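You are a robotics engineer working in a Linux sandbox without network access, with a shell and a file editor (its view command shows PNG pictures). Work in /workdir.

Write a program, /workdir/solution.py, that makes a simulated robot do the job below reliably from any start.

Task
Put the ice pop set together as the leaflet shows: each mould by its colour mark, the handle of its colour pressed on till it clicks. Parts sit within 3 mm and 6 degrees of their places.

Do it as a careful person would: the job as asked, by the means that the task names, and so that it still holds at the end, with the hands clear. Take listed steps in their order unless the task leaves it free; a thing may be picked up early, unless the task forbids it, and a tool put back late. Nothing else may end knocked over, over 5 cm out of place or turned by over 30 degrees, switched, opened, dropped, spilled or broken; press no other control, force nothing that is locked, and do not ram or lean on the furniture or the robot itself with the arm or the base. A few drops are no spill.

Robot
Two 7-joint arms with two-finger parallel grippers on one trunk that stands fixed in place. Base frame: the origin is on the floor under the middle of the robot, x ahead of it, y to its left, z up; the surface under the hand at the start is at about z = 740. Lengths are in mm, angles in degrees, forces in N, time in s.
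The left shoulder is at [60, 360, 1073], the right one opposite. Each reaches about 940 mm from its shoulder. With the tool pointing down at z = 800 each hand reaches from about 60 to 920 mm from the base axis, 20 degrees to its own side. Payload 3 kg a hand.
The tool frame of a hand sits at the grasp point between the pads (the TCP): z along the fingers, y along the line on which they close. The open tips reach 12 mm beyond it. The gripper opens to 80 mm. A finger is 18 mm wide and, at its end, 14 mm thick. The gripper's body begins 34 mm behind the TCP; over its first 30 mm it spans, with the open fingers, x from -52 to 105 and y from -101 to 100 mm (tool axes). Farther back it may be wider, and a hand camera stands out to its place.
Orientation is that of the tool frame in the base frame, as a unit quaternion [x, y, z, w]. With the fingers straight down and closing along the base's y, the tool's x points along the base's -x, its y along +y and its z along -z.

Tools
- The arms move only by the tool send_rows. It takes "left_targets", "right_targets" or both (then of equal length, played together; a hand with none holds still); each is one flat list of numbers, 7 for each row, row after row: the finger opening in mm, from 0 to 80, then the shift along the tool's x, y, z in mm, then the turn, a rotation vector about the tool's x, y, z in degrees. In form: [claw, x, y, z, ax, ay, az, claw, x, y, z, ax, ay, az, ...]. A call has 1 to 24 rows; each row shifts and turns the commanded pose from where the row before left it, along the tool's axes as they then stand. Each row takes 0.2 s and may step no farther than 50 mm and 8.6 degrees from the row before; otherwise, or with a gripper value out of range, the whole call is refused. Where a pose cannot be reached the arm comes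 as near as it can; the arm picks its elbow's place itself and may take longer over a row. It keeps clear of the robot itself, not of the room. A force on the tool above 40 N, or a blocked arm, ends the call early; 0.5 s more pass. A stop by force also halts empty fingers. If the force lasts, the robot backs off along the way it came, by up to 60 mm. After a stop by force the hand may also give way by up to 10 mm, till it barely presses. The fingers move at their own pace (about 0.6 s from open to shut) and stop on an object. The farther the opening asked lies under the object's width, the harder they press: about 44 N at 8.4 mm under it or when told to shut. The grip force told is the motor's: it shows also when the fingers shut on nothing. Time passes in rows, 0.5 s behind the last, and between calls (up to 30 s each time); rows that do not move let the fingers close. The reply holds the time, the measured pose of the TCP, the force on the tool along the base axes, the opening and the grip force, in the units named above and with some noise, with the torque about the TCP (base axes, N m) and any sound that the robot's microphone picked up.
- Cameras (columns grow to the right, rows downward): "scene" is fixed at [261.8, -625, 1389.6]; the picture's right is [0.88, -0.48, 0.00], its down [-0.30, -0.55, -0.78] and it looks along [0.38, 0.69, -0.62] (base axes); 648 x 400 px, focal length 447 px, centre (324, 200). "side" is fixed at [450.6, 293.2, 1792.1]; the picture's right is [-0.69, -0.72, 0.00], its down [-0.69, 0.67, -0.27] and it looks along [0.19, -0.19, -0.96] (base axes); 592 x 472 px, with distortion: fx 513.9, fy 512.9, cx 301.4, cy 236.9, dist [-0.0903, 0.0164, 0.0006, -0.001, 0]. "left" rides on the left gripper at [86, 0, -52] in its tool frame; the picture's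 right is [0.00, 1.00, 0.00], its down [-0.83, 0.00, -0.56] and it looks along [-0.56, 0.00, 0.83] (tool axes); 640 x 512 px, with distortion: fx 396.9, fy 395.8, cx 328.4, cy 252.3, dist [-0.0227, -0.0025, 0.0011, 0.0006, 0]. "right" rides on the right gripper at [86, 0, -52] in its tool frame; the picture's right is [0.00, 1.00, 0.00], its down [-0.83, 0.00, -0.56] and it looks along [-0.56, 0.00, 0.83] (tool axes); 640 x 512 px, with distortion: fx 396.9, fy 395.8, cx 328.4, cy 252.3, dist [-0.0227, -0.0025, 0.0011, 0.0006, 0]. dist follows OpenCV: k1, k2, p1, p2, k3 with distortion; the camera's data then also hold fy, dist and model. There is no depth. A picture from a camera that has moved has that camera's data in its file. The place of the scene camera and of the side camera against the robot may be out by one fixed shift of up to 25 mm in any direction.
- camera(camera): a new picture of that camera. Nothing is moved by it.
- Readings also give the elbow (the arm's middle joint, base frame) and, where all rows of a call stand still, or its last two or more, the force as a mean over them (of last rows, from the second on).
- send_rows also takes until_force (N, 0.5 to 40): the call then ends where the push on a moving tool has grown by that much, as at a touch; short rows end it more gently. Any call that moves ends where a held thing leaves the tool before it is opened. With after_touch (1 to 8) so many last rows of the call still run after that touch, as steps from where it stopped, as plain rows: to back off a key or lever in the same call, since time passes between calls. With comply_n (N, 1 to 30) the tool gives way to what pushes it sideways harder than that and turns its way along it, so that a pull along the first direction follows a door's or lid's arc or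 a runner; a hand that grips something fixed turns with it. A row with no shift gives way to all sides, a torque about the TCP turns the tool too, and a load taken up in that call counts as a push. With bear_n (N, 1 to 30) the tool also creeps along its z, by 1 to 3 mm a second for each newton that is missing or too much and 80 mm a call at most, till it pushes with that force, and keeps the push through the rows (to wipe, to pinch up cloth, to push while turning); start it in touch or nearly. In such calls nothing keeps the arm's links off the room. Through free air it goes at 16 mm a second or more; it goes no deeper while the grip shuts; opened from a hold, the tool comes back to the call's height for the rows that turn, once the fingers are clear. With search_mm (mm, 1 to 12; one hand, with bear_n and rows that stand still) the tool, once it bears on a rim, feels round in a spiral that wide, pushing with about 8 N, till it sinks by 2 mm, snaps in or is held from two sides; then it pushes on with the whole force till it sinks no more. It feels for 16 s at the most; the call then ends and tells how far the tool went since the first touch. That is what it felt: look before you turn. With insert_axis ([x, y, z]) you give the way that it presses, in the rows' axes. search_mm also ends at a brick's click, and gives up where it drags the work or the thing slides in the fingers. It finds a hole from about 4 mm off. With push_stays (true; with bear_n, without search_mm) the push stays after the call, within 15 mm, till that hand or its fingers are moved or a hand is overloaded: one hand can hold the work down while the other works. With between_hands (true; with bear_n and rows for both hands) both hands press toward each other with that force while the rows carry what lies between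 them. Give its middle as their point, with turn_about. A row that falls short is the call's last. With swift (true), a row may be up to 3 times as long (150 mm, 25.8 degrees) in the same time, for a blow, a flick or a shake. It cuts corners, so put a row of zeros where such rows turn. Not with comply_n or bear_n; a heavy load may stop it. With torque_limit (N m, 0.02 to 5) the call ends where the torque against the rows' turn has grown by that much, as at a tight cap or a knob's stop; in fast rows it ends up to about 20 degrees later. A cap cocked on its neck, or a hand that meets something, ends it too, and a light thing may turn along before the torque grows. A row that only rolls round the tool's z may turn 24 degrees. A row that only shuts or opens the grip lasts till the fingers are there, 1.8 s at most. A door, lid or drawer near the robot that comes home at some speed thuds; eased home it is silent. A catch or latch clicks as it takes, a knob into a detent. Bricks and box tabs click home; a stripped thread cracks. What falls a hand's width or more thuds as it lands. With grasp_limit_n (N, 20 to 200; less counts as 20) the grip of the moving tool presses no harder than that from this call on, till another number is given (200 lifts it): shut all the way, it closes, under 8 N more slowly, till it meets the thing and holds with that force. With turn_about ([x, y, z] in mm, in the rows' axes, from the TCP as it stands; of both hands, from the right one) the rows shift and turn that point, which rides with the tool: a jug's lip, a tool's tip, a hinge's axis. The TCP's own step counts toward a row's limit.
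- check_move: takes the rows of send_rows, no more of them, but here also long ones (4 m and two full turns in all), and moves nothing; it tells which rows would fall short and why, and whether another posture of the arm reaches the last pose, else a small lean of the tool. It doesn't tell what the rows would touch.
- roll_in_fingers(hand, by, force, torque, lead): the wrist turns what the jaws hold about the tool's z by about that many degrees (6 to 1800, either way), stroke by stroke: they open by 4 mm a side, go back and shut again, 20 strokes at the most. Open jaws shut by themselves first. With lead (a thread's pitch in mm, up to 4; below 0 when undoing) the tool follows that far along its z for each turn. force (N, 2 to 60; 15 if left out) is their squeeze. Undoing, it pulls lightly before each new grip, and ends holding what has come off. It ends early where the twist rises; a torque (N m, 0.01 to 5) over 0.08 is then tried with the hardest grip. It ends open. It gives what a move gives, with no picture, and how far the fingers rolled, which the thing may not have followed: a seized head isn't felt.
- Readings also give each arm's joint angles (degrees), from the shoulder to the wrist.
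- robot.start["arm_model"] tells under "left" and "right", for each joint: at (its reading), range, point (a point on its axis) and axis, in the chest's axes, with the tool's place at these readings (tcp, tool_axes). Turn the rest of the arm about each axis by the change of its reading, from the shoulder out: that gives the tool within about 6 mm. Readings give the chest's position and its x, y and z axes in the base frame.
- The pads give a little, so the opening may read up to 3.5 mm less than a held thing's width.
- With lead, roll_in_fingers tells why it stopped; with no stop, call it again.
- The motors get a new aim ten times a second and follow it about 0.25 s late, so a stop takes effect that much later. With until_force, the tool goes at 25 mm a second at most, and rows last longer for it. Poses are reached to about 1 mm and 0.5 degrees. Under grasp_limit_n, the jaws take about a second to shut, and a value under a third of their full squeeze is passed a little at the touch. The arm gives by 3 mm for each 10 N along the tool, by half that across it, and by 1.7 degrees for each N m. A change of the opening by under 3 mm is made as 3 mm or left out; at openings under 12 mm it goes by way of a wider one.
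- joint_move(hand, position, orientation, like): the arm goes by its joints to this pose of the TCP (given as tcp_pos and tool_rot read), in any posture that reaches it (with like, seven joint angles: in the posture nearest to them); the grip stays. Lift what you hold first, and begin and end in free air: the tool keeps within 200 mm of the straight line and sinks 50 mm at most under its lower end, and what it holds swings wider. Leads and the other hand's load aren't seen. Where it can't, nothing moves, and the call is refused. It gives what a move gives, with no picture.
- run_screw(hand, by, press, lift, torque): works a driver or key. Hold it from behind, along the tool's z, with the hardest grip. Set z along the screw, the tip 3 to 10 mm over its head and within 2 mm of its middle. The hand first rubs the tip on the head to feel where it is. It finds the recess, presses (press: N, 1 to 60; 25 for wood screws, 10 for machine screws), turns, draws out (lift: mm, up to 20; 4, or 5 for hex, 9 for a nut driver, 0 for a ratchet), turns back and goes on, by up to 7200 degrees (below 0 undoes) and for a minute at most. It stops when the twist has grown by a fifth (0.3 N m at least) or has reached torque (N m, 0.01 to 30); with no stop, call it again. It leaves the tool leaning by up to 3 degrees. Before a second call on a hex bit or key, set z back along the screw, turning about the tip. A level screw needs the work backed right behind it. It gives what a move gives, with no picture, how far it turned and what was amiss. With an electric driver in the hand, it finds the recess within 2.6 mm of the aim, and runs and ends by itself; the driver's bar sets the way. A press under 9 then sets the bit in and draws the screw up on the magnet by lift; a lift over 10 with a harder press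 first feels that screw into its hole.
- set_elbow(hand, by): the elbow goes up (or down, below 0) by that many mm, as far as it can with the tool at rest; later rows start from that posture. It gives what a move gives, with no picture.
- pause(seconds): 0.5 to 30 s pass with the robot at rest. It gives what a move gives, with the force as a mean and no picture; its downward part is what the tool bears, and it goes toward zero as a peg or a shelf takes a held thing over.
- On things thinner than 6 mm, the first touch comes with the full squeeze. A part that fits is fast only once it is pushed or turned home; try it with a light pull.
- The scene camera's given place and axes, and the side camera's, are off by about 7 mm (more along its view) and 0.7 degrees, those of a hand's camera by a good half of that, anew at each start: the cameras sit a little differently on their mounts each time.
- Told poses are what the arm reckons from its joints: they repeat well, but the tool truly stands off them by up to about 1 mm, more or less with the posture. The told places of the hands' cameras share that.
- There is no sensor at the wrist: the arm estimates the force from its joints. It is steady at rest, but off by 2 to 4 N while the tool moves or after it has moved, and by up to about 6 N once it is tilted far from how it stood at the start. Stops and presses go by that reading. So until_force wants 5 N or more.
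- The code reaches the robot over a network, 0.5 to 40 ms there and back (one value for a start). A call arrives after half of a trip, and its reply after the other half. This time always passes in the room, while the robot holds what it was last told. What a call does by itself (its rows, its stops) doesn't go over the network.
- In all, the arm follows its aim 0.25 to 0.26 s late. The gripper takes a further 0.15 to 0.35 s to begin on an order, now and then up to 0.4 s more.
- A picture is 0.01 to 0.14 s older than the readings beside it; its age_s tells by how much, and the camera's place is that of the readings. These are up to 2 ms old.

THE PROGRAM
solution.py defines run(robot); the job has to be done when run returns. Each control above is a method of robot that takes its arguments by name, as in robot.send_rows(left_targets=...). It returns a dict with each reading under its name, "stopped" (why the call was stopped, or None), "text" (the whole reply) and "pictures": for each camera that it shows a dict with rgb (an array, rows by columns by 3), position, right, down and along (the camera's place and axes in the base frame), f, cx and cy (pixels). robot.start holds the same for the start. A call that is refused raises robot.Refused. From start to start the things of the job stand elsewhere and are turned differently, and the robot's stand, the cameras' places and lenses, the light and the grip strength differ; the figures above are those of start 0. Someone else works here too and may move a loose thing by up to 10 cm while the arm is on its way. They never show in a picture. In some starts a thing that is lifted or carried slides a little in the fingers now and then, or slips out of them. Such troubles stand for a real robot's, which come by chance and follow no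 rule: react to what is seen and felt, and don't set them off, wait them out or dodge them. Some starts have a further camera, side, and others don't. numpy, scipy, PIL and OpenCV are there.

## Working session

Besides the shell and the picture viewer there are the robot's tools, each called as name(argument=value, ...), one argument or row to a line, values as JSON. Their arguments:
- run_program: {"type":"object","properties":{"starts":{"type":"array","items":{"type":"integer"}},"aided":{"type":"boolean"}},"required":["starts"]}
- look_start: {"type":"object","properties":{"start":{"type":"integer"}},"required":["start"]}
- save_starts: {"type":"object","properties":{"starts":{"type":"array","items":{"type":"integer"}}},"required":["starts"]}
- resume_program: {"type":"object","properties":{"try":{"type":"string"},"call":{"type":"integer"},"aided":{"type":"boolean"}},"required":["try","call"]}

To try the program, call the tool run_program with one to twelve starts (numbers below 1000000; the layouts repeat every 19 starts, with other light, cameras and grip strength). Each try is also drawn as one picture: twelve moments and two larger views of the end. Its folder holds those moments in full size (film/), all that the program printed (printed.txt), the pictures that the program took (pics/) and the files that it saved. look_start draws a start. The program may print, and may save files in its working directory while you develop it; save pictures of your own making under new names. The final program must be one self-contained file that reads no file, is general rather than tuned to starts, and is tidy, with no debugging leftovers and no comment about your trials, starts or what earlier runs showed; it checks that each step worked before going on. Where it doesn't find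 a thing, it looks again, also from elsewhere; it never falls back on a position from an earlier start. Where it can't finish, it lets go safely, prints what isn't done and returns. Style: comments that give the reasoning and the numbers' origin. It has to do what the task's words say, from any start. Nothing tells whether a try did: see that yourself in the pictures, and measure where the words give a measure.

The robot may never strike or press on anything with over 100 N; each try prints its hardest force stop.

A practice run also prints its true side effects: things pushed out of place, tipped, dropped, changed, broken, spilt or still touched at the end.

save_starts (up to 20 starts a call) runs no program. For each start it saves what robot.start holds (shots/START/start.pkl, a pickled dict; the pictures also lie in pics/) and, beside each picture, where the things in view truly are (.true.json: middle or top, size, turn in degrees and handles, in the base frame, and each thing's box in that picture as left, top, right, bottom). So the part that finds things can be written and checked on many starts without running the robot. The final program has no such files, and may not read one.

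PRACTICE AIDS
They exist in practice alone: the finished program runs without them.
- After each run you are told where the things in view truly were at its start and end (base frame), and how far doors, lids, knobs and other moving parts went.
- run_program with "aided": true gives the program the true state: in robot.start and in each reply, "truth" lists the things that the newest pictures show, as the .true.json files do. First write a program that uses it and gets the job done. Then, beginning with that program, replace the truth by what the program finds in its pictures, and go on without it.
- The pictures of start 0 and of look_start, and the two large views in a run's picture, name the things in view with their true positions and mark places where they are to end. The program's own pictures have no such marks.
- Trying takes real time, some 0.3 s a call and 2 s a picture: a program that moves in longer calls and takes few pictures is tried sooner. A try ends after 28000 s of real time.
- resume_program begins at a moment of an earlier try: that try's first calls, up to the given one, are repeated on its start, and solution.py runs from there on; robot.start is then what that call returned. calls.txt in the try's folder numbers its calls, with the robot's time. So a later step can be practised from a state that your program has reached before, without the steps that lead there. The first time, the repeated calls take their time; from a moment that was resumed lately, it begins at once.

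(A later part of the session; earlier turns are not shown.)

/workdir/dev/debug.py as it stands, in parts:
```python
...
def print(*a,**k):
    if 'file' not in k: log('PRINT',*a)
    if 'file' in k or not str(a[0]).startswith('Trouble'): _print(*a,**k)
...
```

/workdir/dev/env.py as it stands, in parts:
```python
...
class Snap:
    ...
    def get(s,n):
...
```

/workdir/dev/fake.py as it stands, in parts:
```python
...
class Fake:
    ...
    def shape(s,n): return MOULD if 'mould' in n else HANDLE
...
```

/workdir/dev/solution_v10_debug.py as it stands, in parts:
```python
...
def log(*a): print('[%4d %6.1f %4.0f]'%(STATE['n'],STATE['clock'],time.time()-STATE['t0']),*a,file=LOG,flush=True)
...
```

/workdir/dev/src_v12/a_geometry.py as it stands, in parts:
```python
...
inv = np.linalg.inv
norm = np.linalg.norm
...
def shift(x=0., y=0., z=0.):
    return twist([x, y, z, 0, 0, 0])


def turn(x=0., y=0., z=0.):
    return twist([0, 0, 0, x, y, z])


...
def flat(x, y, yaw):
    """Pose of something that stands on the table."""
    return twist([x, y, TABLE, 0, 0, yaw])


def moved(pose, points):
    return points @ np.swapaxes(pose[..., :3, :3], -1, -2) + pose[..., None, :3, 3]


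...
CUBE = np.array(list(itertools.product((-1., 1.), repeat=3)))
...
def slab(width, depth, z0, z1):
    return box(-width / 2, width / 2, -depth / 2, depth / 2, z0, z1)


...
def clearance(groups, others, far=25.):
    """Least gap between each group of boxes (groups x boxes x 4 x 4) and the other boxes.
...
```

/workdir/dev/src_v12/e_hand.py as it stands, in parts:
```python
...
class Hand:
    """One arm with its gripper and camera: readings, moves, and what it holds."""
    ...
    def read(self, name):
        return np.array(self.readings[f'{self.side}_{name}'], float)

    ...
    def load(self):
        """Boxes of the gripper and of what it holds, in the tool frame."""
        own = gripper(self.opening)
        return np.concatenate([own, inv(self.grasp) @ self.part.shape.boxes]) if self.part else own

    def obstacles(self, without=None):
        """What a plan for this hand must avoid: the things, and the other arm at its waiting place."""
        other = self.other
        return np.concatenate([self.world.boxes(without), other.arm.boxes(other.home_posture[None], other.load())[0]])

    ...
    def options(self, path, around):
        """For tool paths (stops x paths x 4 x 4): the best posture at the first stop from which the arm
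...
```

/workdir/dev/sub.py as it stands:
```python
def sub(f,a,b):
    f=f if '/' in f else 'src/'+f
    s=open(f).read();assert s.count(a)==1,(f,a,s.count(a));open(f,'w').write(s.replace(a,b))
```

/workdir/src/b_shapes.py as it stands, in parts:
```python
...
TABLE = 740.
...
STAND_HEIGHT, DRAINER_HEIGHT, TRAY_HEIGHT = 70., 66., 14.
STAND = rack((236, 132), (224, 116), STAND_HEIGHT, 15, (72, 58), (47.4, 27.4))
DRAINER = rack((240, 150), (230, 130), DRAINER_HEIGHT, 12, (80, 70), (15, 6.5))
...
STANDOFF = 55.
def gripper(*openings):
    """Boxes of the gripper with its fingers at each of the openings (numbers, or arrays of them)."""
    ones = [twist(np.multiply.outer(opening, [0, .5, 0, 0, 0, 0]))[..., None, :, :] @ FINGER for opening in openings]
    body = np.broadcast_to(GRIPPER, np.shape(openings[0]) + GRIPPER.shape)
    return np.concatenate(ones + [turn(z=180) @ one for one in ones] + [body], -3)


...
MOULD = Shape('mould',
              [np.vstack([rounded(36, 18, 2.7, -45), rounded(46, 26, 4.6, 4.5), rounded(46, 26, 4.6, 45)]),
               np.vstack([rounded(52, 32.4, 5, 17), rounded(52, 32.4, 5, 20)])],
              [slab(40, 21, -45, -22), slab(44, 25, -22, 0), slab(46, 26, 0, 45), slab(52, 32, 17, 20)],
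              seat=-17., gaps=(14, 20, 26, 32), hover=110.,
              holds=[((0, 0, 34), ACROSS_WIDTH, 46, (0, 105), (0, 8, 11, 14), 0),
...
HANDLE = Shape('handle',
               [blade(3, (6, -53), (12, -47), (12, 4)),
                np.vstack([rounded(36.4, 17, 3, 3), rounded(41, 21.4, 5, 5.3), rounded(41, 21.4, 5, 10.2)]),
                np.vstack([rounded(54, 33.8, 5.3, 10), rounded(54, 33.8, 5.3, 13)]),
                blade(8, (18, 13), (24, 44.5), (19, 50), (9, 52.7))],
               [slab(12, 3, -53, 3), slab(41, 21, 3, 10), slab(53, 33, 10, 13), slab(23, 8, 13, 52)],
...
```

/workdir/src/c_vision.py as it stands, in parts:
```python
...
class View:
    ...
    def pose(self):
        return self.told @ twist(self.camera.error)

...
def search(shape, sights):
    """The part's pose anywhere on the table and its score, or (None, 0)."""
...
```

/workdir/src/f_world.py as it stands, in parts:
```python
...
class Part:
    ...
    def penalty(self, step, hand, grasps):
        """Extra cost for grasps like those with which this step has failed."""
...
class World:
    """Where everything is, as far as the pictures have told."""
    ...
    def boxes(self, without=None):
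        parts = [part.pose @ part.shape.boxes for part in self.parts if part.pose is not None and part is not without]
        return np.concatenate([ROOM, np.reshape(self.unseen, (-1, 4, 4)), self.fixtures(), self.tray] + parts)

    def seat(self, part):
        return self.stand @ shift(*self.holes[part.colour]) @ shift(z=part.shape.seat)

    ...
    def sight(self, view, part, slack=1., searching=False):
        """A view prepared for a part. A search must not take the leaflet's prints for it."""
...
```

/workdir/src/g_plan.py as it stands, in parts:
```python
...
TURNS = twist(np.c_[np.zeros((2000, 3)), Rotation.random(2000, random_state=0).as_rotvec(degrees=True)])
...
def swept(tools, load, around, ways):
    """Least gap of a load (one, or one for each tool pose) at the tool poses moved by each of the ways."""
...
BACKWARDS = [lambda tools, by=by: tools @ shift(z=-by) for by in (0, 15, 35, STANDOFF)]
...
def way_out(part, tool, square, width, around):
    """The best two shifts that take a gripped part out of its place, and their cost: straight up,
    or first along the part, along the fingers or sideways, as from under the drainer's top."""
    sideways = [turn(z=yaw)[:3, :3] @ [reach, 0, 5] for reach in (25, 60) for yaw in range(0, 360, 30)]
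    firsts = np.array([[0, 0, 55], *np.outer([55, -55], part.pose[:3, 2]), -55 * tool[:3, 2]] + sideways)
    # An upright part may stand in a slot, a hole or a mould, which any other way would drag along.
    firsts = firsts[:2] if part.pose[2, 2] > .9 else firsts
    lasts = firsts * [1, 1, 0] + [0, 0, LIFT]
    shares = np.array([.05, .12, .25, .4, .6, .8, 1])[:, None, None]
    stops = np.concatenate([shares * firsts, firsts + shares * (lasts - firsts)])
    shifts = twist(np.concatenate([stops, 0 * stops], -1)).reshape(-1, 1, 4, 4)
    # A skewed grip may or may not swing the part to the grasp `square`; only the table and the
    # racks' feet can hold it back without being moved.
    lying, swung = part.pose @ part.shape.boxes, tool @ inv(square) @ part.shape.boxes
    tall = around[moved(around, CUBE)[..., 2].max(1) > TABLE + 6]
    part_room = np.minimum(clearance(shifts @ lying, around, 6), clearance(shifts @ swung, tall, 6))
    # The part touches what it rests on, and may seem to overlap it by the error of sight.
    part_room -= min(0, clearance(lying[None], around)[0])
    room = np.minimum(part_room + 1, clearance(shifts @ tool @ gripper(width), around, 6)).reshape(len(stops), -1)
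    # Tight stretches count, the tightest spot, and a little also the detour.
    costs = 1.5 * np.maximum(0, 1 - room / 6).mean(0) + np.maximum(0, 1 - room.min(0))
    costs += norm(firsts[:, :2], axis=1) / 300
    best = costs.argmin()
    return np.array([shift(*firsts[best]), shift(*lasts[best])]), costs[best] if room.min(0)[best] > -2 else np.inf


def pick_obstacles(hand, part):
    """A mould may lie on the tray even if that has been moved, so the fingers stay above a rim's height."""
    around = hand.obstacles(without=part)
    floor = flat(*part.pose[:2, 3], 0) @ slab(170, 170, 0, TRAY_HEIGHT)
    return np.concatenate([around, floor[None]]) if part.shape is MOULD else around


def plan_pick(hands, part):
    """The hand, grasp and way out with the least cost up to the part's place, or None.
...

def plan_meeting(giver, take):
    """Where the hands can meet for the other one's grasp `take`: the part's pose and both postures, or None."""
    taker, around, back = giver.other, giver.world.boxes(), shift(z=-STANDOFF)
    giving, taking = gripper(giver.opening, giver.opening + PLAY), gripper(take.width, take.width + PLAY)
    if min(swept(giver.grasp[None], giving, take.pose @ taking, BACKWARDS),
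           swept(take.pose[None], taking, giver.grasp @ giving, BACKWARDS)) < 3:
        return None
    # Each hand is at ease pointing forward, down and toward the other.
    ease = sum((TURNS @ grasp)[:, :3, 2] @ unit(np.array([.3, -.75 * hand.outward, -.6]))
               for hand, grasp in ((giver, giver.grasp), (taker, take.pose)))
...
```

```bash
cd /workdir && cat > /tmp/e4.py <<'E'
import sys;sys.path.insert(0,'dev')
from sub import sub
G='src/g_plan.py'
sub(G,'''    # An upright part may stand in a slot, a hole or a mould, which any other way would drag along.
    firsts = firsts[:2] if part.pose[2, 2] > .9 else firsts
''','''    # The part touches what it rests on, and may seem to overlap it by the error of sight. Any deeper,
    # it stands in a mould (a solid in the model), which only a way upward does not drag along.
    lying = part.pose @ part.shape.boxes
    overlap = max(0, -clearance(lying[None], around)[0])
    firsts = firsts[:2] if overlap > 6 and part.pose[2, 2] > .5 else firsts
''')
sub(G,'''    lying, swung = part.pose @ part.shape.boxes, tool @ inv(square) @ part.shape.boxes
''','''    swung = tool @ inv(square) @ part.shape.boxes
''')
sub(G,'''    part_room = np.minimum(clearance(shifts @ lying, around, 6), clearance(shifts @ swung, tall, 6))
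    # The part touches what it rests on, and may seem to overlap it by the error of sight.
    part_room -= min(0, clearance(lying[None], around)[0])
''','''    part_room = np.minimum(clearance(shifts @ lying, around, 6), clearance(shifts @ swung, tall, 6)) + overlap
''')
E
python /tmp/e4.py && ./build.sh && cat > dev/t34.py <<'E'
exec(open('dev/env.py').read())
for run,n,name in (('014_start154',339,'orange handle'),):
    w,v,P=Snap(run).get(n);p=P[name];g=inv(p.pose)@v.tool@shift(z=STANDOFF)
    ways,cost=way_out(p,p.pose@g,g,8,w.boxes(p));print(ways[:,:3,3],cost)
E
OMP_NUM_THREADS=1 python dev/t34.py; sed -n 1,200p dev/fake.py | grep -n "argv\|slip\|stand" | head -20; (OMP_NUM_THREADS=1 timeout 560 python dev/fake.py 008_start104 70:stand:40,-50,20 130:slip 150:purple_mould:-60,70,40 260:orange_handle:-70,-40,60 330:slip 2>&1 | tail -12; grep -E 'PRINT|DOUBT|FOLLOW|LEARN|Error|Traceback' /tmp/fake/log.txt | cut -c1-140)
```

```text
[[-0.3 -0.1 55. ]
 [-0.3 -0.1 95. ]] 0.37577698126055836
1:"""Kinematic stand-in for the robot, drawn from the program's own model: fake.py RUN [event ...]
2:events: N:stand:dx,dy,yaw   N:drainer:dx,dy,yaw   N:colour_kind:dx,dy,yaw   N:slip   N:end   (N = call number)"""
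5:code=open('/workdir/solution.py').read();RUN=sys.argv[1]
7:E=next(e for e in snap if 'pick' in e['why']);EVENTS=[a.split(':') for a in sys.argv[2:]]
45:        s.stand,s.drainer,s.leaflet,s.holes=E['stand'],E['drainer'],E['leaflet'],E['holes']
49:    def seat(s,n): return s.stand@shift(*s.holes[n.split()[0]])@shift(z=s.shape(n).seat)
55:        others=np.concatenate([s.stand@STAND,s.drainer@DRAINER]+[U@s.shape(m).boxes for m,U in s.P.items() if m!=n])
68:            if ev[1]=='slip':
102:        for T,B,c in((s.stand,STAND,(235,235,230)),(s.drainer,DRAINER,(70,72,78))): items+=[(CUBE,T@b,c if k else(20,130,145)) for k,b in enumerate(B)]
103:        items+=[(CUBE,s.stand@shift(*MARKS[norm(HOLES-p,axis=1).argmin()])@slab(28,8,0,.2),RGB[c]) for c,p in s.holes.items()]
Not in place: blue mould, blue handle.
in place: 10
[  38   38.0    9] LEARN_DRAINER
[  72   72.0   42] PRINT Trouble: things are not where they were at the stand.
[  72   72.0   42] FOLLOW_STAND
[ 130  130.0   60]    DOUBT red handle 
[ 131  131.0   61] PRINT Trouble: things are not where they were at the stand.
[ 131  131.0   61] PRINT Trouble: the yellow mould slipped out of the left hand.
[ 131  131.0   61] LEARN_DRAINER
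[ 212  212.0   86]    DOUBT purple mould 
[ 263  263.0  102]    DOUBT orange handle 
[ 263  263.0  102] LEARN_DRAINER
[ 309  309.0  120] PRINT Trouble: no hand finds a way to take the purple mould.
[ 330  330.0  126] PRINT Trouble: the blue mould slipped out of the left hand.
[ 345  345.0  133] PRINT Trouble: no hand finds a way to take the blue mould.
[ 544  544.0  190] PRINT Trouble: no hand finds a way to take the blue mould.
[ 608  608.0  206] PRINT Trouble: no hand finds a way to take the blue mould.
[ 620  620.0  208] PRINT Not in place: blue mould, blue handle.
```

```bash
cd /workdir && sed -n 50,76p dev/fake.py; grep -E 'rest (blue|purple) mould|PICK|slipped|no hand|FIND' /tmp/fake/log.txt | cut -c1-150 | head -40; grep 'stand share' /tmp/fake/log.txt | tail -1; ls /tmp/fake | head
```

```text
    def drop(s,h):
        n=h.held[0];h.held=None;T=s.P[n];seat=s.seat(n)
        if any(o.held and o.held[0]==n for o in s.H.values()): return
        if norm(T[:2,3]-seat[:2,3])<5 and T[2,3]-seat[2,3]<40: s.P[n]=seat;return
        base=s.lying[0] if 'handle' in n else shift(z=753)@turn(x=90)
        others=np.concatenate([s.stand@STAND,s.drainer@DRAINER]+[U@s.shape(m).boxes for m,U in s.P.items() if m!=n])
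        for r in range(0,400,3):
            U=turn(z=s.rng.uniform(0,360))@base;U[:2,3]=T[:2,3]+s.rng.uniform(-r,r,2)
            if clearance((U@s.shape(n).boxes)[None],others)[0]>0: break
        s.P[n]=U;log('FAKE dropped',n,U[:3,3])
    def move(s,h,T,q=None):
        h.T=T;h.q=h.arm.solve(T[None],(h.q if q is None else q)[None],ease=0,rounds=8)[0][0]
        if h.held: s.P[h.held[0]]=T@h.held[1]
    def reply(s,stopped=None,text=''):
        s.n+=1
        for ev in list(EVENTS):
            if int(ev[0])>s.n: continue
            if ev[1]=='end': log('FAKE end');raise SystemExit
            if ev[1]=='slip':
                h=next((h for h in s.H.values() if h.held),None)
                if not h: continue
                s.drop(h);h.w=0.
            else:
                dx,dy,yaw=map(float,ev[2].split(','));name=ev[1].replace('_',' ');T=s.P[name] if name in s.P else getattr(s,name)
                M=shift(*T[:3,3]+[dx,dy,0])@turn(z=yaw)@shift(*-T[:3,3])
                if name in s.P: s.P[name]=M@T
                else:
[  52   52.0   23]    rest purple mould [772.1 403.  757.7]   
[  52   52.0   25]    rest blue mould [665.8 493.3 757.8]   
[  52   52.0   41] PICK yellow mould left w46 p[ 0. 14. 38.] lean75 skew 0
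[ 131  131.0   61] PRINT Trouble: the yellow mould slipped out of the left hand.
[ 148  148.0   66] FIND red handle [ 724.6 -312.7  804.1]
[ 148  148.0   67] FIND yellow mould [639.7 -14.9 903. ]
[ 148  148.0   71] PICK yellow mould right w46 p[ 0. 14. 34.] lean90 skew 0
[ 213  213.0   86] FIND purple mould [772.1 403.  757.7]
[ 222  222.0   89]    rest purple mould [712.1 473.5 757.7]   
[ 222  222.0   93] PICK orange mould left w46 p[ 0. 15.  2.] lean90 skew 0
[ 281  281.0  108] FIND orange handle [ 666.6 -352.6  804. ]
[ 281  281.0  113] PICK red mould left w46 p[ 0. 12. 41.] lean60 skew 0
[ 309  309.0  120] PRINT Trouble: no hand finds a way to take the purple mould.
[ 309  309.0  124] PICK blue mould left w46 p[ 0. 14. 38.] lean75 skew 0
[ 330  330.0  126] PRINT Trouble: the blue mould slipped out of the left hand.
[ 330  330.0  126] FIND blue mould [651.6  76.9 903.1]
[ 345  345.0  129]    rest blue mould [578.8 120.2 752.7]   
[ 345  345.0  133] PRINT Trouble: no hand finds a way to take the blue mould.
[ 345  345.0  137] PICK green mould left w46 p[ 0. 14. 34.] lean90 skew 0
[ 371  371.0  153] PICK yellow handle right w8 p[ 0.  0. 37.] lean0 skew 0
[ 400  400.0  160] PICK orange handle right w8 p[ 0.  0. 37.] lean0 skew 0
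[ 427  427.0  167] PICK red handle right w8 p[ 0.  0. 37.] lean15 skew 0
[ 458  458.0  172] PICK green handle right w12 p[  0.   0. -14.] lean105 skew 0
[ 518  518.0  184] PICK purple mould left w46 p[ 0. 14. 38.] lean75 skew 0
[ 544  544.0  186]    rest purple mould [599.7  26.7 793.3] done  off seat [-0.1 -0.   0.1  0.1  0.  -0. ]
[ 544  544.0  190] PRINT Trouble: no hand finds a way to take the blue mould.
[ 544  544.0  193] PICK purple handle left w12 p[  0.   6. -42.] lean105 skew 16
[ 608  608.0  206] PRINT Trouble: no hand finds a way to take the blue mould.
[ 584  584.0  200]       stand share 0.97 [-0.2 -0.1  0.  -0.   0.   0. ] 
log.txt
pics
rec.pkl
snap.pkl
```

```bash
cd /workdir && cat > dev/t35.py <<'E'
"""Monte Carlo: dropped parts near fixtures -> is there a grasp?"""
exec(open('dev/env.py').read())
from multiprocessing import Pool
class Rob:
    def __init__(s,st): s.start=st
def setup(run,e):
    st,rec=pickle.load(open(f'runs/{run}/rec.pkl','rb'))
    w=World();w.unseen=[]
    for a in('stand','drainer','leaflet','holes','tray'): setattr(w,a,e[a])
    P={str(p):p for p in w.parts}
    for name,T,done in e['parts']: P[name].pose,P[name].done=T,done
    rd=dict(st);H=[Hand(Rob(st),rd,w,s) for s in('left','right')];H[0].other,H[1].other=H[1],H[0]
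    return w,P,H
def lying_pose(shape,rng,lows):
    if shape is HANDLE: T=lows[rng.integers(len(lows))].copy()
    else:
        T=turn(x=84)@turn(z=90*(rng.random()<.2));T[2,3]=TABLE-moved(T,np.vstack(shape.pieces))[:,2].min()
    T[:2,3]=0
    return turn(z=rng.uniform(0,360))@T
def sample(k):
    rng=np.random.default_rng(k);runs=sorted(glob.glob('runs/013*'));run=os.path.basename(runs[k%len(runs)])
    snap=pickle.load(open(f'runs/{run}/snap.pkl','rb'));held=[e for e in snap if e['held']!='None' and 'pick' in e['why']]
    e=held[rng.integers(len(held))];w,P,H=setup(run,e);p=P[e['held']]
    lows=[T for n,T,d in held[0]['parts'] if 'handle' in n and T[2,3]<764]
    src=e['loads'][0][1][:2,3];dst=w.seat(p)[:2,3];around=w.boxes()[1:]
    while True:
        T=lying_pose(p.shape,rng,lows);T[:2,3]=src+(dst-src)*rng.random()+rng.normal(0,45,2)
        if p.shape is MOULD and (np.abs(moved(inv(w.tray[0]),T[None,:3,3]))[0,:2]<.85).all():
            T[2,3]+=3;ar=np.array([b for b in around if not np.array_equal(b,w.tray[0])])
        else: ar=around
        if clearance((T@p.shape.boxes)[None],ar)[0]>-1: break
    p.pose=T
    return run,w,P,H,p
def work(k):
    run,w,P,H,p=sample(k)
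    ok=plan_pick(H,p) is not None
    gaps=[clearance((p.pose@p.shape.boxes)[None],b,100)[0] for b in (w.stand@STAND,w.drainer@DRAINER,np.concatenate([q.pose@q.shape.boxes for q in w.parts if q is not p and q.pose is not None]))]
    return k,str(p),ok,p.pose[:3,3].round(),np.round(gaps)
if __name__=='__main__':
    R=Pool(2).map(work,range(int(sys.argv[1])));pickle.dump(R,open('my/t35.pkl','wb'))
    for kind in('mould','handle'): print(kind,sum(kind in r[1] for r in R),'no grasp',sum(kind in r[1] and not r[2] for r in R))
    for r in R:
        if not r[2]: print(r)
E
time OMP_NUM_THREADS=1 timeout 575 python dev/t35.py 200
```

```text
mould 89 no grasp 18
handle 111 no grasp 25
(0, 'blue handle', False, array([ 717., -226.,  763.]), array([100.,   0.,  31.]))
(6, 'green mould', False, array([645., 220., 754.]), array([ -1., 100.,  23.]))
(12, 'orange handle', False, array([ 690., -270.,  763.]), array([100.,  -0.,  12.]))
(17, 'red handle', False, array([742.,  -5., 763.]), array([15., 59., 22.]))
(20, 'blue handle', False, array([756.,  73., 760.]), array([ 14., 100.,  24.]))
(25, 'yellow handle', False, array([693., -62., 759.]), array([19., -1., 34.]))
(34, 'yellow mould', False, array([572., 201., 754.]), array([ 20., 100.,  88.]))
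(37, 'orange mould', False, array([646., 169., 754.]), array([ 19., 100.,  35.]))
(40, 'yellow handle', False, array([773.,  10., 763.]), array([18., 37., 33.]))
(44, 'red handle', False, array([ 757., -184.,  764.]), array([100.,   0.,   1.]))
(60, 'red mould', False, array([589.,  67., 764.]), array([  1., 100.,  36.]))
(64, 'yellow handle', False, array([795.,  63., 760.]), array([-0., 87., 29.]))
(65, 'red mould', False, array([661., 277., 757.]), array([ 60., 100.,   1.]))
(69, 'yellow mould', False, array([526., 174., 754.]), array([  3., 100., 100.]))
(76, 'yellow handle', False, array([831., -36., 760.]), array([65., 10., 90.]))
(77, 'yellow mould', False, array([667., 201., 754.]), array([  2., 100.,  37.]))
(78, 'red handle', False, array([ 860., -241.,  762.]), array([100.,  26.,  62.]))
(80, 'blue handle', False, array([ 682., -226.,  764.]), array([100.,   0.,  14.]))
(81, 'yellow mould', False, array([658., 218., 764.]), array([  7., 100.,  61.]))
(88, 'yellow handle', False, array([772., -16., 763.]), array([22., 16., 43.]))
(97, 'orange mould', False, array([691., 139., 764.]), array([  8., 100.,  78.]))
(100, 'purple handle', False, array([814.,  86., 760.]), array([ 19., 100.,  24.]))
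(101, 'purple mould', False, array([617., 182., 754.]), array([ 23., 100.,  63.]))
(102, 'green mould', False, array([668., 231., 754.]), array([  3., 100.,  27.]))
(104, 'red handle', False, array([ 738., -221.,  764.]), array([100.,   0.,  -1.]))
(109, 'yellow handle', False, array([643., -38., 763.]), array([ 1., 27., 16.]))
(121, 'purple mould', False, array([515., 183., 754.]), array([ 52., 100., 100.]))
(124, 'blue handle', False, array([761.,  21., 763.]), array([13., 51., -1.]))
(128, 'red handle', False, array([763., 121., 764.]), array([  4., 100.,   0.]))
(132, 'blue handle', False, array([780.,  33., 763.]), array([-0., 72., 16.]))
(135, 'green mould', False, array([814., 163., 754.]), array([ -0., 100.,  66.]))
(142, 'yellow mould', False, array([580., 207., 754.]), array([ 39., 100.,  65.]))
(145, 'yellow handle', False, array([679., -36., 763.]), array([ 3., 13.,  8.]))
(150, 'yellow handle', False, array([822.,  82., 762.]), array([  0., 100.,   6.]))
(151, 'red handle', False, array([728., -49., 763.]), array([ 1., 54., 20.]))
(152, 'red handle', False, array([ 753., -121.,  764.]), array([100.,   0.,  30.]))
(155, 'orange mould', False, array([613.,  13., 754.]), array([ 2., 53., 29.]))
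(161, 'green handle', False, array([727.,  28., 763.]), array([ 2., 79.,  2.]))
(169, 'blue handle', False, array([658., -46., 759.]), array([ 7., 11., 28.]))
(181, 'red handle', False, array([722., -52., 759.]), array([14.,  4., 35.]))
(188, 'green mould', False, array([796., 299., 754.]), array([ 29., 100.,  62.]))
(196, 'purple mould', False, array([757., 371., 757.]), array([100., 100.,   0.]))
(199, 'green mould', False, array([733., 131., 754.]), array([  3., 100.,  39.]))
real	5m12.176s
user	9m42.332s
sys	0m22.002s
```

```bash
cd /workdir && python - <<'E'
import glob,re
for r in sorted(glob.glob('runs/0[01][0-9]_*')):
    try: L=open(r+'/log.txt').read().splitlines()
    except: continue
    for i,l in enumerate(L):
        if 'slipped out' in l and not any('FORCED' in x for x in L[max(0,i-4):i]):
            name=re.search(r'the (\w+ \w+) slipped',l).group(1)
            ctx=next((x for x in L[i::-1] if re.search('PICK|HANDOVER|PLACE|PUTDOWN',x)),'')
            prev=next((x for x in L[i::-1] if 'rest '+name in x),'')
            f=next((x for x in L[i:] if 'FIND '+name in x),'');rest=next((x for x in L[i:] if 'rest '+name in x),'')
            g=lambda x:(re.findall(r'\[([^\]]*)\]',x)+['',''])[1]
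            print(r[5:],name,ctx[19:27].strip(),'| from',g(prev),'| lost at',g(f),'| landed',g(rest))
E
```

```text
007_start0 red handle PLACE re | from  712.9 -292.9  802.9 | lost at 495.5 -70.5 888.1 | landed  570.1 -126.5  758.5
008_start102 purple mould PICK pur | from 693.2 369.8 757.4 | lost at 692.  368.5 793.7 | landed 691.3 366.7 758. 
008_start102 orange handle PICK ora | from  614.4 -403.3  763.9 | lost at  614.2 -404.5  816.4 | landed  599.9 -403.9  761.5
008_start107 purple handle HANDOVER | from 586.1 -86.8 759.5 | lost at  458.2 -144.3  863.8 | landed  407.8 -106.4  758.2
008_start109 purple handle PLACE pu | from  641.6 -190.7  804.1 | lost at 699.9 -79.8 941.  | landed 581.4 -98.9 759.3
010_start114 red mould PICK red | from 624.  377.3 757.8 | lost at 623.1 376.2 797.4 | landed 617.3 375.6 758.6
011_start123 red mould PICK red | from 656.9 415.  757.3 | lost at 656.7 414.4 812.2 | landed 647.  415.6 759.3
011_start125 orange mould PICK ora | from 717.1 456.4 760.  | lost at 717.1 456.7 853.5 | landed 700.7 457.5 762.3
011_start127 blue handle PLACE bl | from  712.6 -211.5  803.9 | lost at 708.1  36.4 944.4 | landed 682.9   8.3 758.7
011_start132 red handle PICK red | from  735.1 -279.5  804.5 | lost at  735.2 -279.5  860.1 | landed  735.1 -279.4  805.7
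014_start148 green handle PICK gre | from  618.  -207.3  769.6 | lost at  619.3 -207.   824.6 | landed  616.7 -199.8  768.9
014_start154 yellow mould PICK yel | from 664.8 292.4 757.5 | lost at 665.  292.9 812.5 | landed 641.5 283.8 761. 
```

```bash
cd /workdir && cat > /tmp/e5.py <<'E'
import sys;sys.path.insert(0,'dev')
from sub import sub
G='src/g_plan.py';H='src/h_job.py'
sub(G,'''    """A mould may lie on the tray even if that has been moved, so the fingers stay above a rim's height."""
    around = hand.obstacles(without=part)
    floor = flat(*part.pose[:2, 3], 0) @ slab(170, 170, 0, TRAY_HEIGHT)
    return np.concatenate([around, floor[None]]) if part.shape is MOULD else around
''','''    """A mould that lies higher than on the bare table (14 mm) may be on the tray even if that has been
    moved, so the fingers stay above a rim's height."""
    around = hand.obstacles(without=part)
    floor = flat(*part.pose[:2, 3], 0) @ slab(170, 170, 0, TRAY_HEIGHT)
    return np.concatenate([around, floor[None]]) if part.shape is MOULD and part.pose[2, 3] > TABLE + 16 else around
''')
sub(G,'''def plan_meeting(giver, take):
''','''def plan_nudge(hands, part):
    """How shut fingertips can push a part over the table to where it has more room: the hand, its
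    posture at the standoff, and the tool's first and last pose. None if there is no such way."""
    lying, shut, middle = part.pose @ part.shape.boxes, gripper(0.), part.pose[:3, 3]
    things = hands[0].world.boxes(without=part)[1:]
    # The tips go 7 mm over the table, clear of the racks' feet, with the tool leaning by up to 53 degrees.
    tools = TURNS[TURNS[:, 2, 2] < -.6]
    tools[:, 2, 3] = TABLE + 7 - moved(tools[:, None] @ shut, CUBE)[..., 2].min((1, 2))
    tools = shift(*middle[:2]) @ tools[tools[:, 2, 3] < TABLE + 25]
    plans = []
    for heading in (turn(z=yaw) for yaw in range(0, 360, 15)):
        slides = heading @ np.array([shift(x=reach) for reach in range(0, 151, 10)]) @ inv(heading)
        rooms = clearance(slides[:, None] @ lying, things, 80)
        # It goes as far as it gains room, but not past a place where it would push something else.
        far = np.where(np.minimum.accumulate(rooms) > np.clip(rooms[0] - 1, -3, 2), rooms, -np.inf).argmax()
        if rooms[far] < rooms[0] + 15:
            continue
        # The tips start 10 mm behind the part; they reach 15 mm from their middle.
        points = (moved(part.pose, part.shape.points) - middle) @ heading[:3, :3]
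        firsts = shift(*heading[:3, 0] * (points[np.abs(points[:, 1]) < 25, 0].min() - 25)) @ tools
        ahead = [lambda tools, slide=slide: slide @ tools for slide in slides[:far + 1:2]]
        for hand in hands:
            around = hand.obstacles(without=part)
            room = np.minimum(swept(firsts, shut, np.concatenate([around, lying]), BACKWARDS),
                              swept(firsts, shut, around, ahead))
            some = np.argsort(-room)[:30]
            some = some[room[some] > 2]
            if len(some):
                first, last = firsts[some], slides[far] @ firsts[some]
                postures, costs = hand.options([first @ shift(z=-STANDOFF), first, last], around)
                costs += part.penalty('nudge', hand, inv(part.pose) @ first) - room[some] / 10 - rooms[far] / 30
                best = costs.argmin()
                plans.append((costs[best], hand, postures[best], first[best], last[best]))
    cost, *plan = min(plans, key=lambda plan: plan[0], default=[np.inf])
    return plan if np.isfinite(cost) else None


def plan_meeting(giver, take):
''')
E
python /tmp/e5.py && cat > dev/t36.py <<'E'
src=open('dev/t35.py').read().split("def work")[0];exec(src)
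def work(k):
    run,w,P,H,p=sample(k);out=[]
    for i in range(3):
        if plan_pick(H,p) is not None: out.append('PICK');break
        t=time.process_time();n=plan_nudge(H,p);t=time.process_time()-t
        if n is None: out.append('none');break
        d=n[3][:3,3]-n[2][:3,3];out.append('%s %s lean %.0f (%.0fs)'%(n[0].side,d[:2].round(),np.degrees(np.arccos(-n[2][2,2])),t));p.pose=shift(*d*(1-10/norm(d)))@p.pose
    return k,str(p),out
if __name__=='__main__':
    R0=[r for r in pickle.load(open('my/t35.pkl','rb')) if not r[2]]
    R=Pool(2).map(work,[r[0] for r in R0])
    for a,r in zip(R0,R): print(r[0],r[1],a[3],a[4],r[2])
    print(sum(r[2][-1]=='PICK' for r in R),'of',len(R))
E
time OMP_NUM_THREADS=1 timeout 575 python dev/t36.py
```

```text
0 blue handle [ 717. -226.  763.] [100.   0.  31.] ['none']
6 green mould [645. 220. 754.] [ -1. 100.  23.] ['none']
12 orange handle [ 690. -270.  763.] [100.  -0.  12.] ['none']
17 red handle [742.  -5. 763.] [15. 59. 22.] ['none']
20 blue handle [756.  73. 760.] [ 14. 100.  24.] ['none']
25 yellow handle [693. -62. 759.] [19. -1. 34.] ['none']
34 yellow mould [572. 201. 754.] [ 20. 100.  88.] ['PICK']
37 orange mould [646. 169. 754.] [ 19. 100.  35.] ['PICK']
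40 yellow handle [773.  10. 763.] [18. 37. 33.] ['none']
44 red handle [ 757. -184.  764.] [100.   0.   1.] ['none']
60 red mould [589.  67. 764.] [  1. 100.  36.] ['left [ -70. -121.] lean 21 (1s)', 'PICK']
64 yellow handle [795.  63. 760.] [-0. 87. 29.] ['none']
65 red mould [661. 277. 757.] [ 60. 100.   1.] ['none']
69 yellow mould [526. 174. 754.] [  3. 100. 100.] ['PICK']
76 yellow handle [831. -36. 760.] [65. 10. 90.] ['none']
77 yellow mould [667. 201. 754.] [  2. 100.  37.] ['none']
78 red handle [ 860. -241.  762.] [100.  26.  62.] ['none']
80 blue handle [ 682. -226.  764.] [100.   0.  14.] ['none']
81 yellow mould [658. 218. 764.] [  7. 100.  61.] ['none']
88 yellow handle [772. -16. 763.] [22. 16. 43.] ['none']
97 orange mould [691. 139. 764.] [  8. 100.  78.] ['none']
100 purple handle [814.  86. 760.] [ 19. 100.  24.] ['none']
101 purple mould [617. 182. 754.] [ 23. 100.  63.] ['PICK']
102 green mould [668. 231. 754.] [  3. 100.  27.] ['none']
104 red handle [ 738. -221.  764.] [100.   0.  -1.] ['none']
109 yellow handle [643. -38. 763.] [ 1. 27. 16.] ['none']
121 purple mould [515. 183. 754.] [ 52. 100. 100.] ['PICK']
124 blue handle [761.  21. 763.] [13. 51. -1.] ['none']
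128 red handle [763. 121. 764.] [  4. 100.   0.] ['none']
132 blue handle [780.  33. 763.] [-0. 72. 16.] ['none']
135 green mould [814. 163. 754.] [ -0. 100.  66.] ['PICK']
142 yellow mould [580. 207. 754.] [ 39. 100.  65.] ['PICK']
145 yellow handle [679. -36. 763.] [ 3. 13.  8.] ['none']
150 yellow handle [822.  82. 762.] [  0. 100.   6.] ['none']
151 red handle [728. -49. 763.] [ 1. 54. 20.] ['none']
152 red handle [ 753. -121.  764.] [100.   0.  30.] ['none']
155 orange mould [613.  13. 754.] [ 2. 53. 29.] ['PICK']
161 green handle [727.  28. 763.] [ 2. 79.  2.] ['none']
169 blue handle [658. -46. 759.] [ 7. 11. 28.] ['none']
181 red handle [722. -52. 759.] [14.  4. 35.] ['none']
188 green mould [796. 299. 754.] [ 29. 100.  62.] ['none']
196 purple mould [757. 371. 757.] [100. 100.   0.] ['none']
199 green mould [733. 131. 754.] [  3. 100.  39.] ['none']
9 of 43
real	1m25.575s
user	2m31.449s
sys	0m8.899s
```

```bash
cd /workdir && ls && ls src dev && wc -l src/*.py && cat build.sh
```

```text
__pycache__
build.sh
dev
my
pics
runs
shots
solution.py
src
start0
dev:
base.py
calls.py
collect.py
crop.py
debug.py
env.py
exp1.py
fake.py
geofit.py
load.py
mkexp.py
mont.py
old7.py
ortho.py
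replay.py
s1.py
s2.py
s3.py
s4.py
s5.py
s6.py
s7.py
solution_v10_debug.py
src_v10
src_v11
src_v12
src_v7
src_v8
src_v9
stress.py
sub.py
sum.sh
t1.py
t10.py
t11.py
t2.py
t20.py
t21.py
t22.py
t23.py
t24.py
t25.py
t26.py
t27.py
t28.py
t29.py
t3.py
t30.py
t31.py
t32.py
t33.py
t34.py
t35.py
t36.py
t4.py
t5.py
t6.py
t7.py
t8.py
t9.py
tk.py

src:
a_geometry.py
b_shapes.py
c_vision.py
d_arm.py
e_hand.py
f_world.py
g_plan.py
h_job.py
   135 src/a_geometry.py
   146 src/b_shapes.py
   464 src/c_vision.py
   100 src/d_arm.py
   222 src/e_hand.py
   157 src/f_world.py
   316 src/g_plan.py
   441 src/h_job.py
  1981 total
#!/bin/sh
# build.sh [final]
cd /workdir; cat src/[a-z]_*.py > solution.py
[ "$1" = final ] || cat dev/debug.py >> solution.py
python -m py_compile solution.py
```

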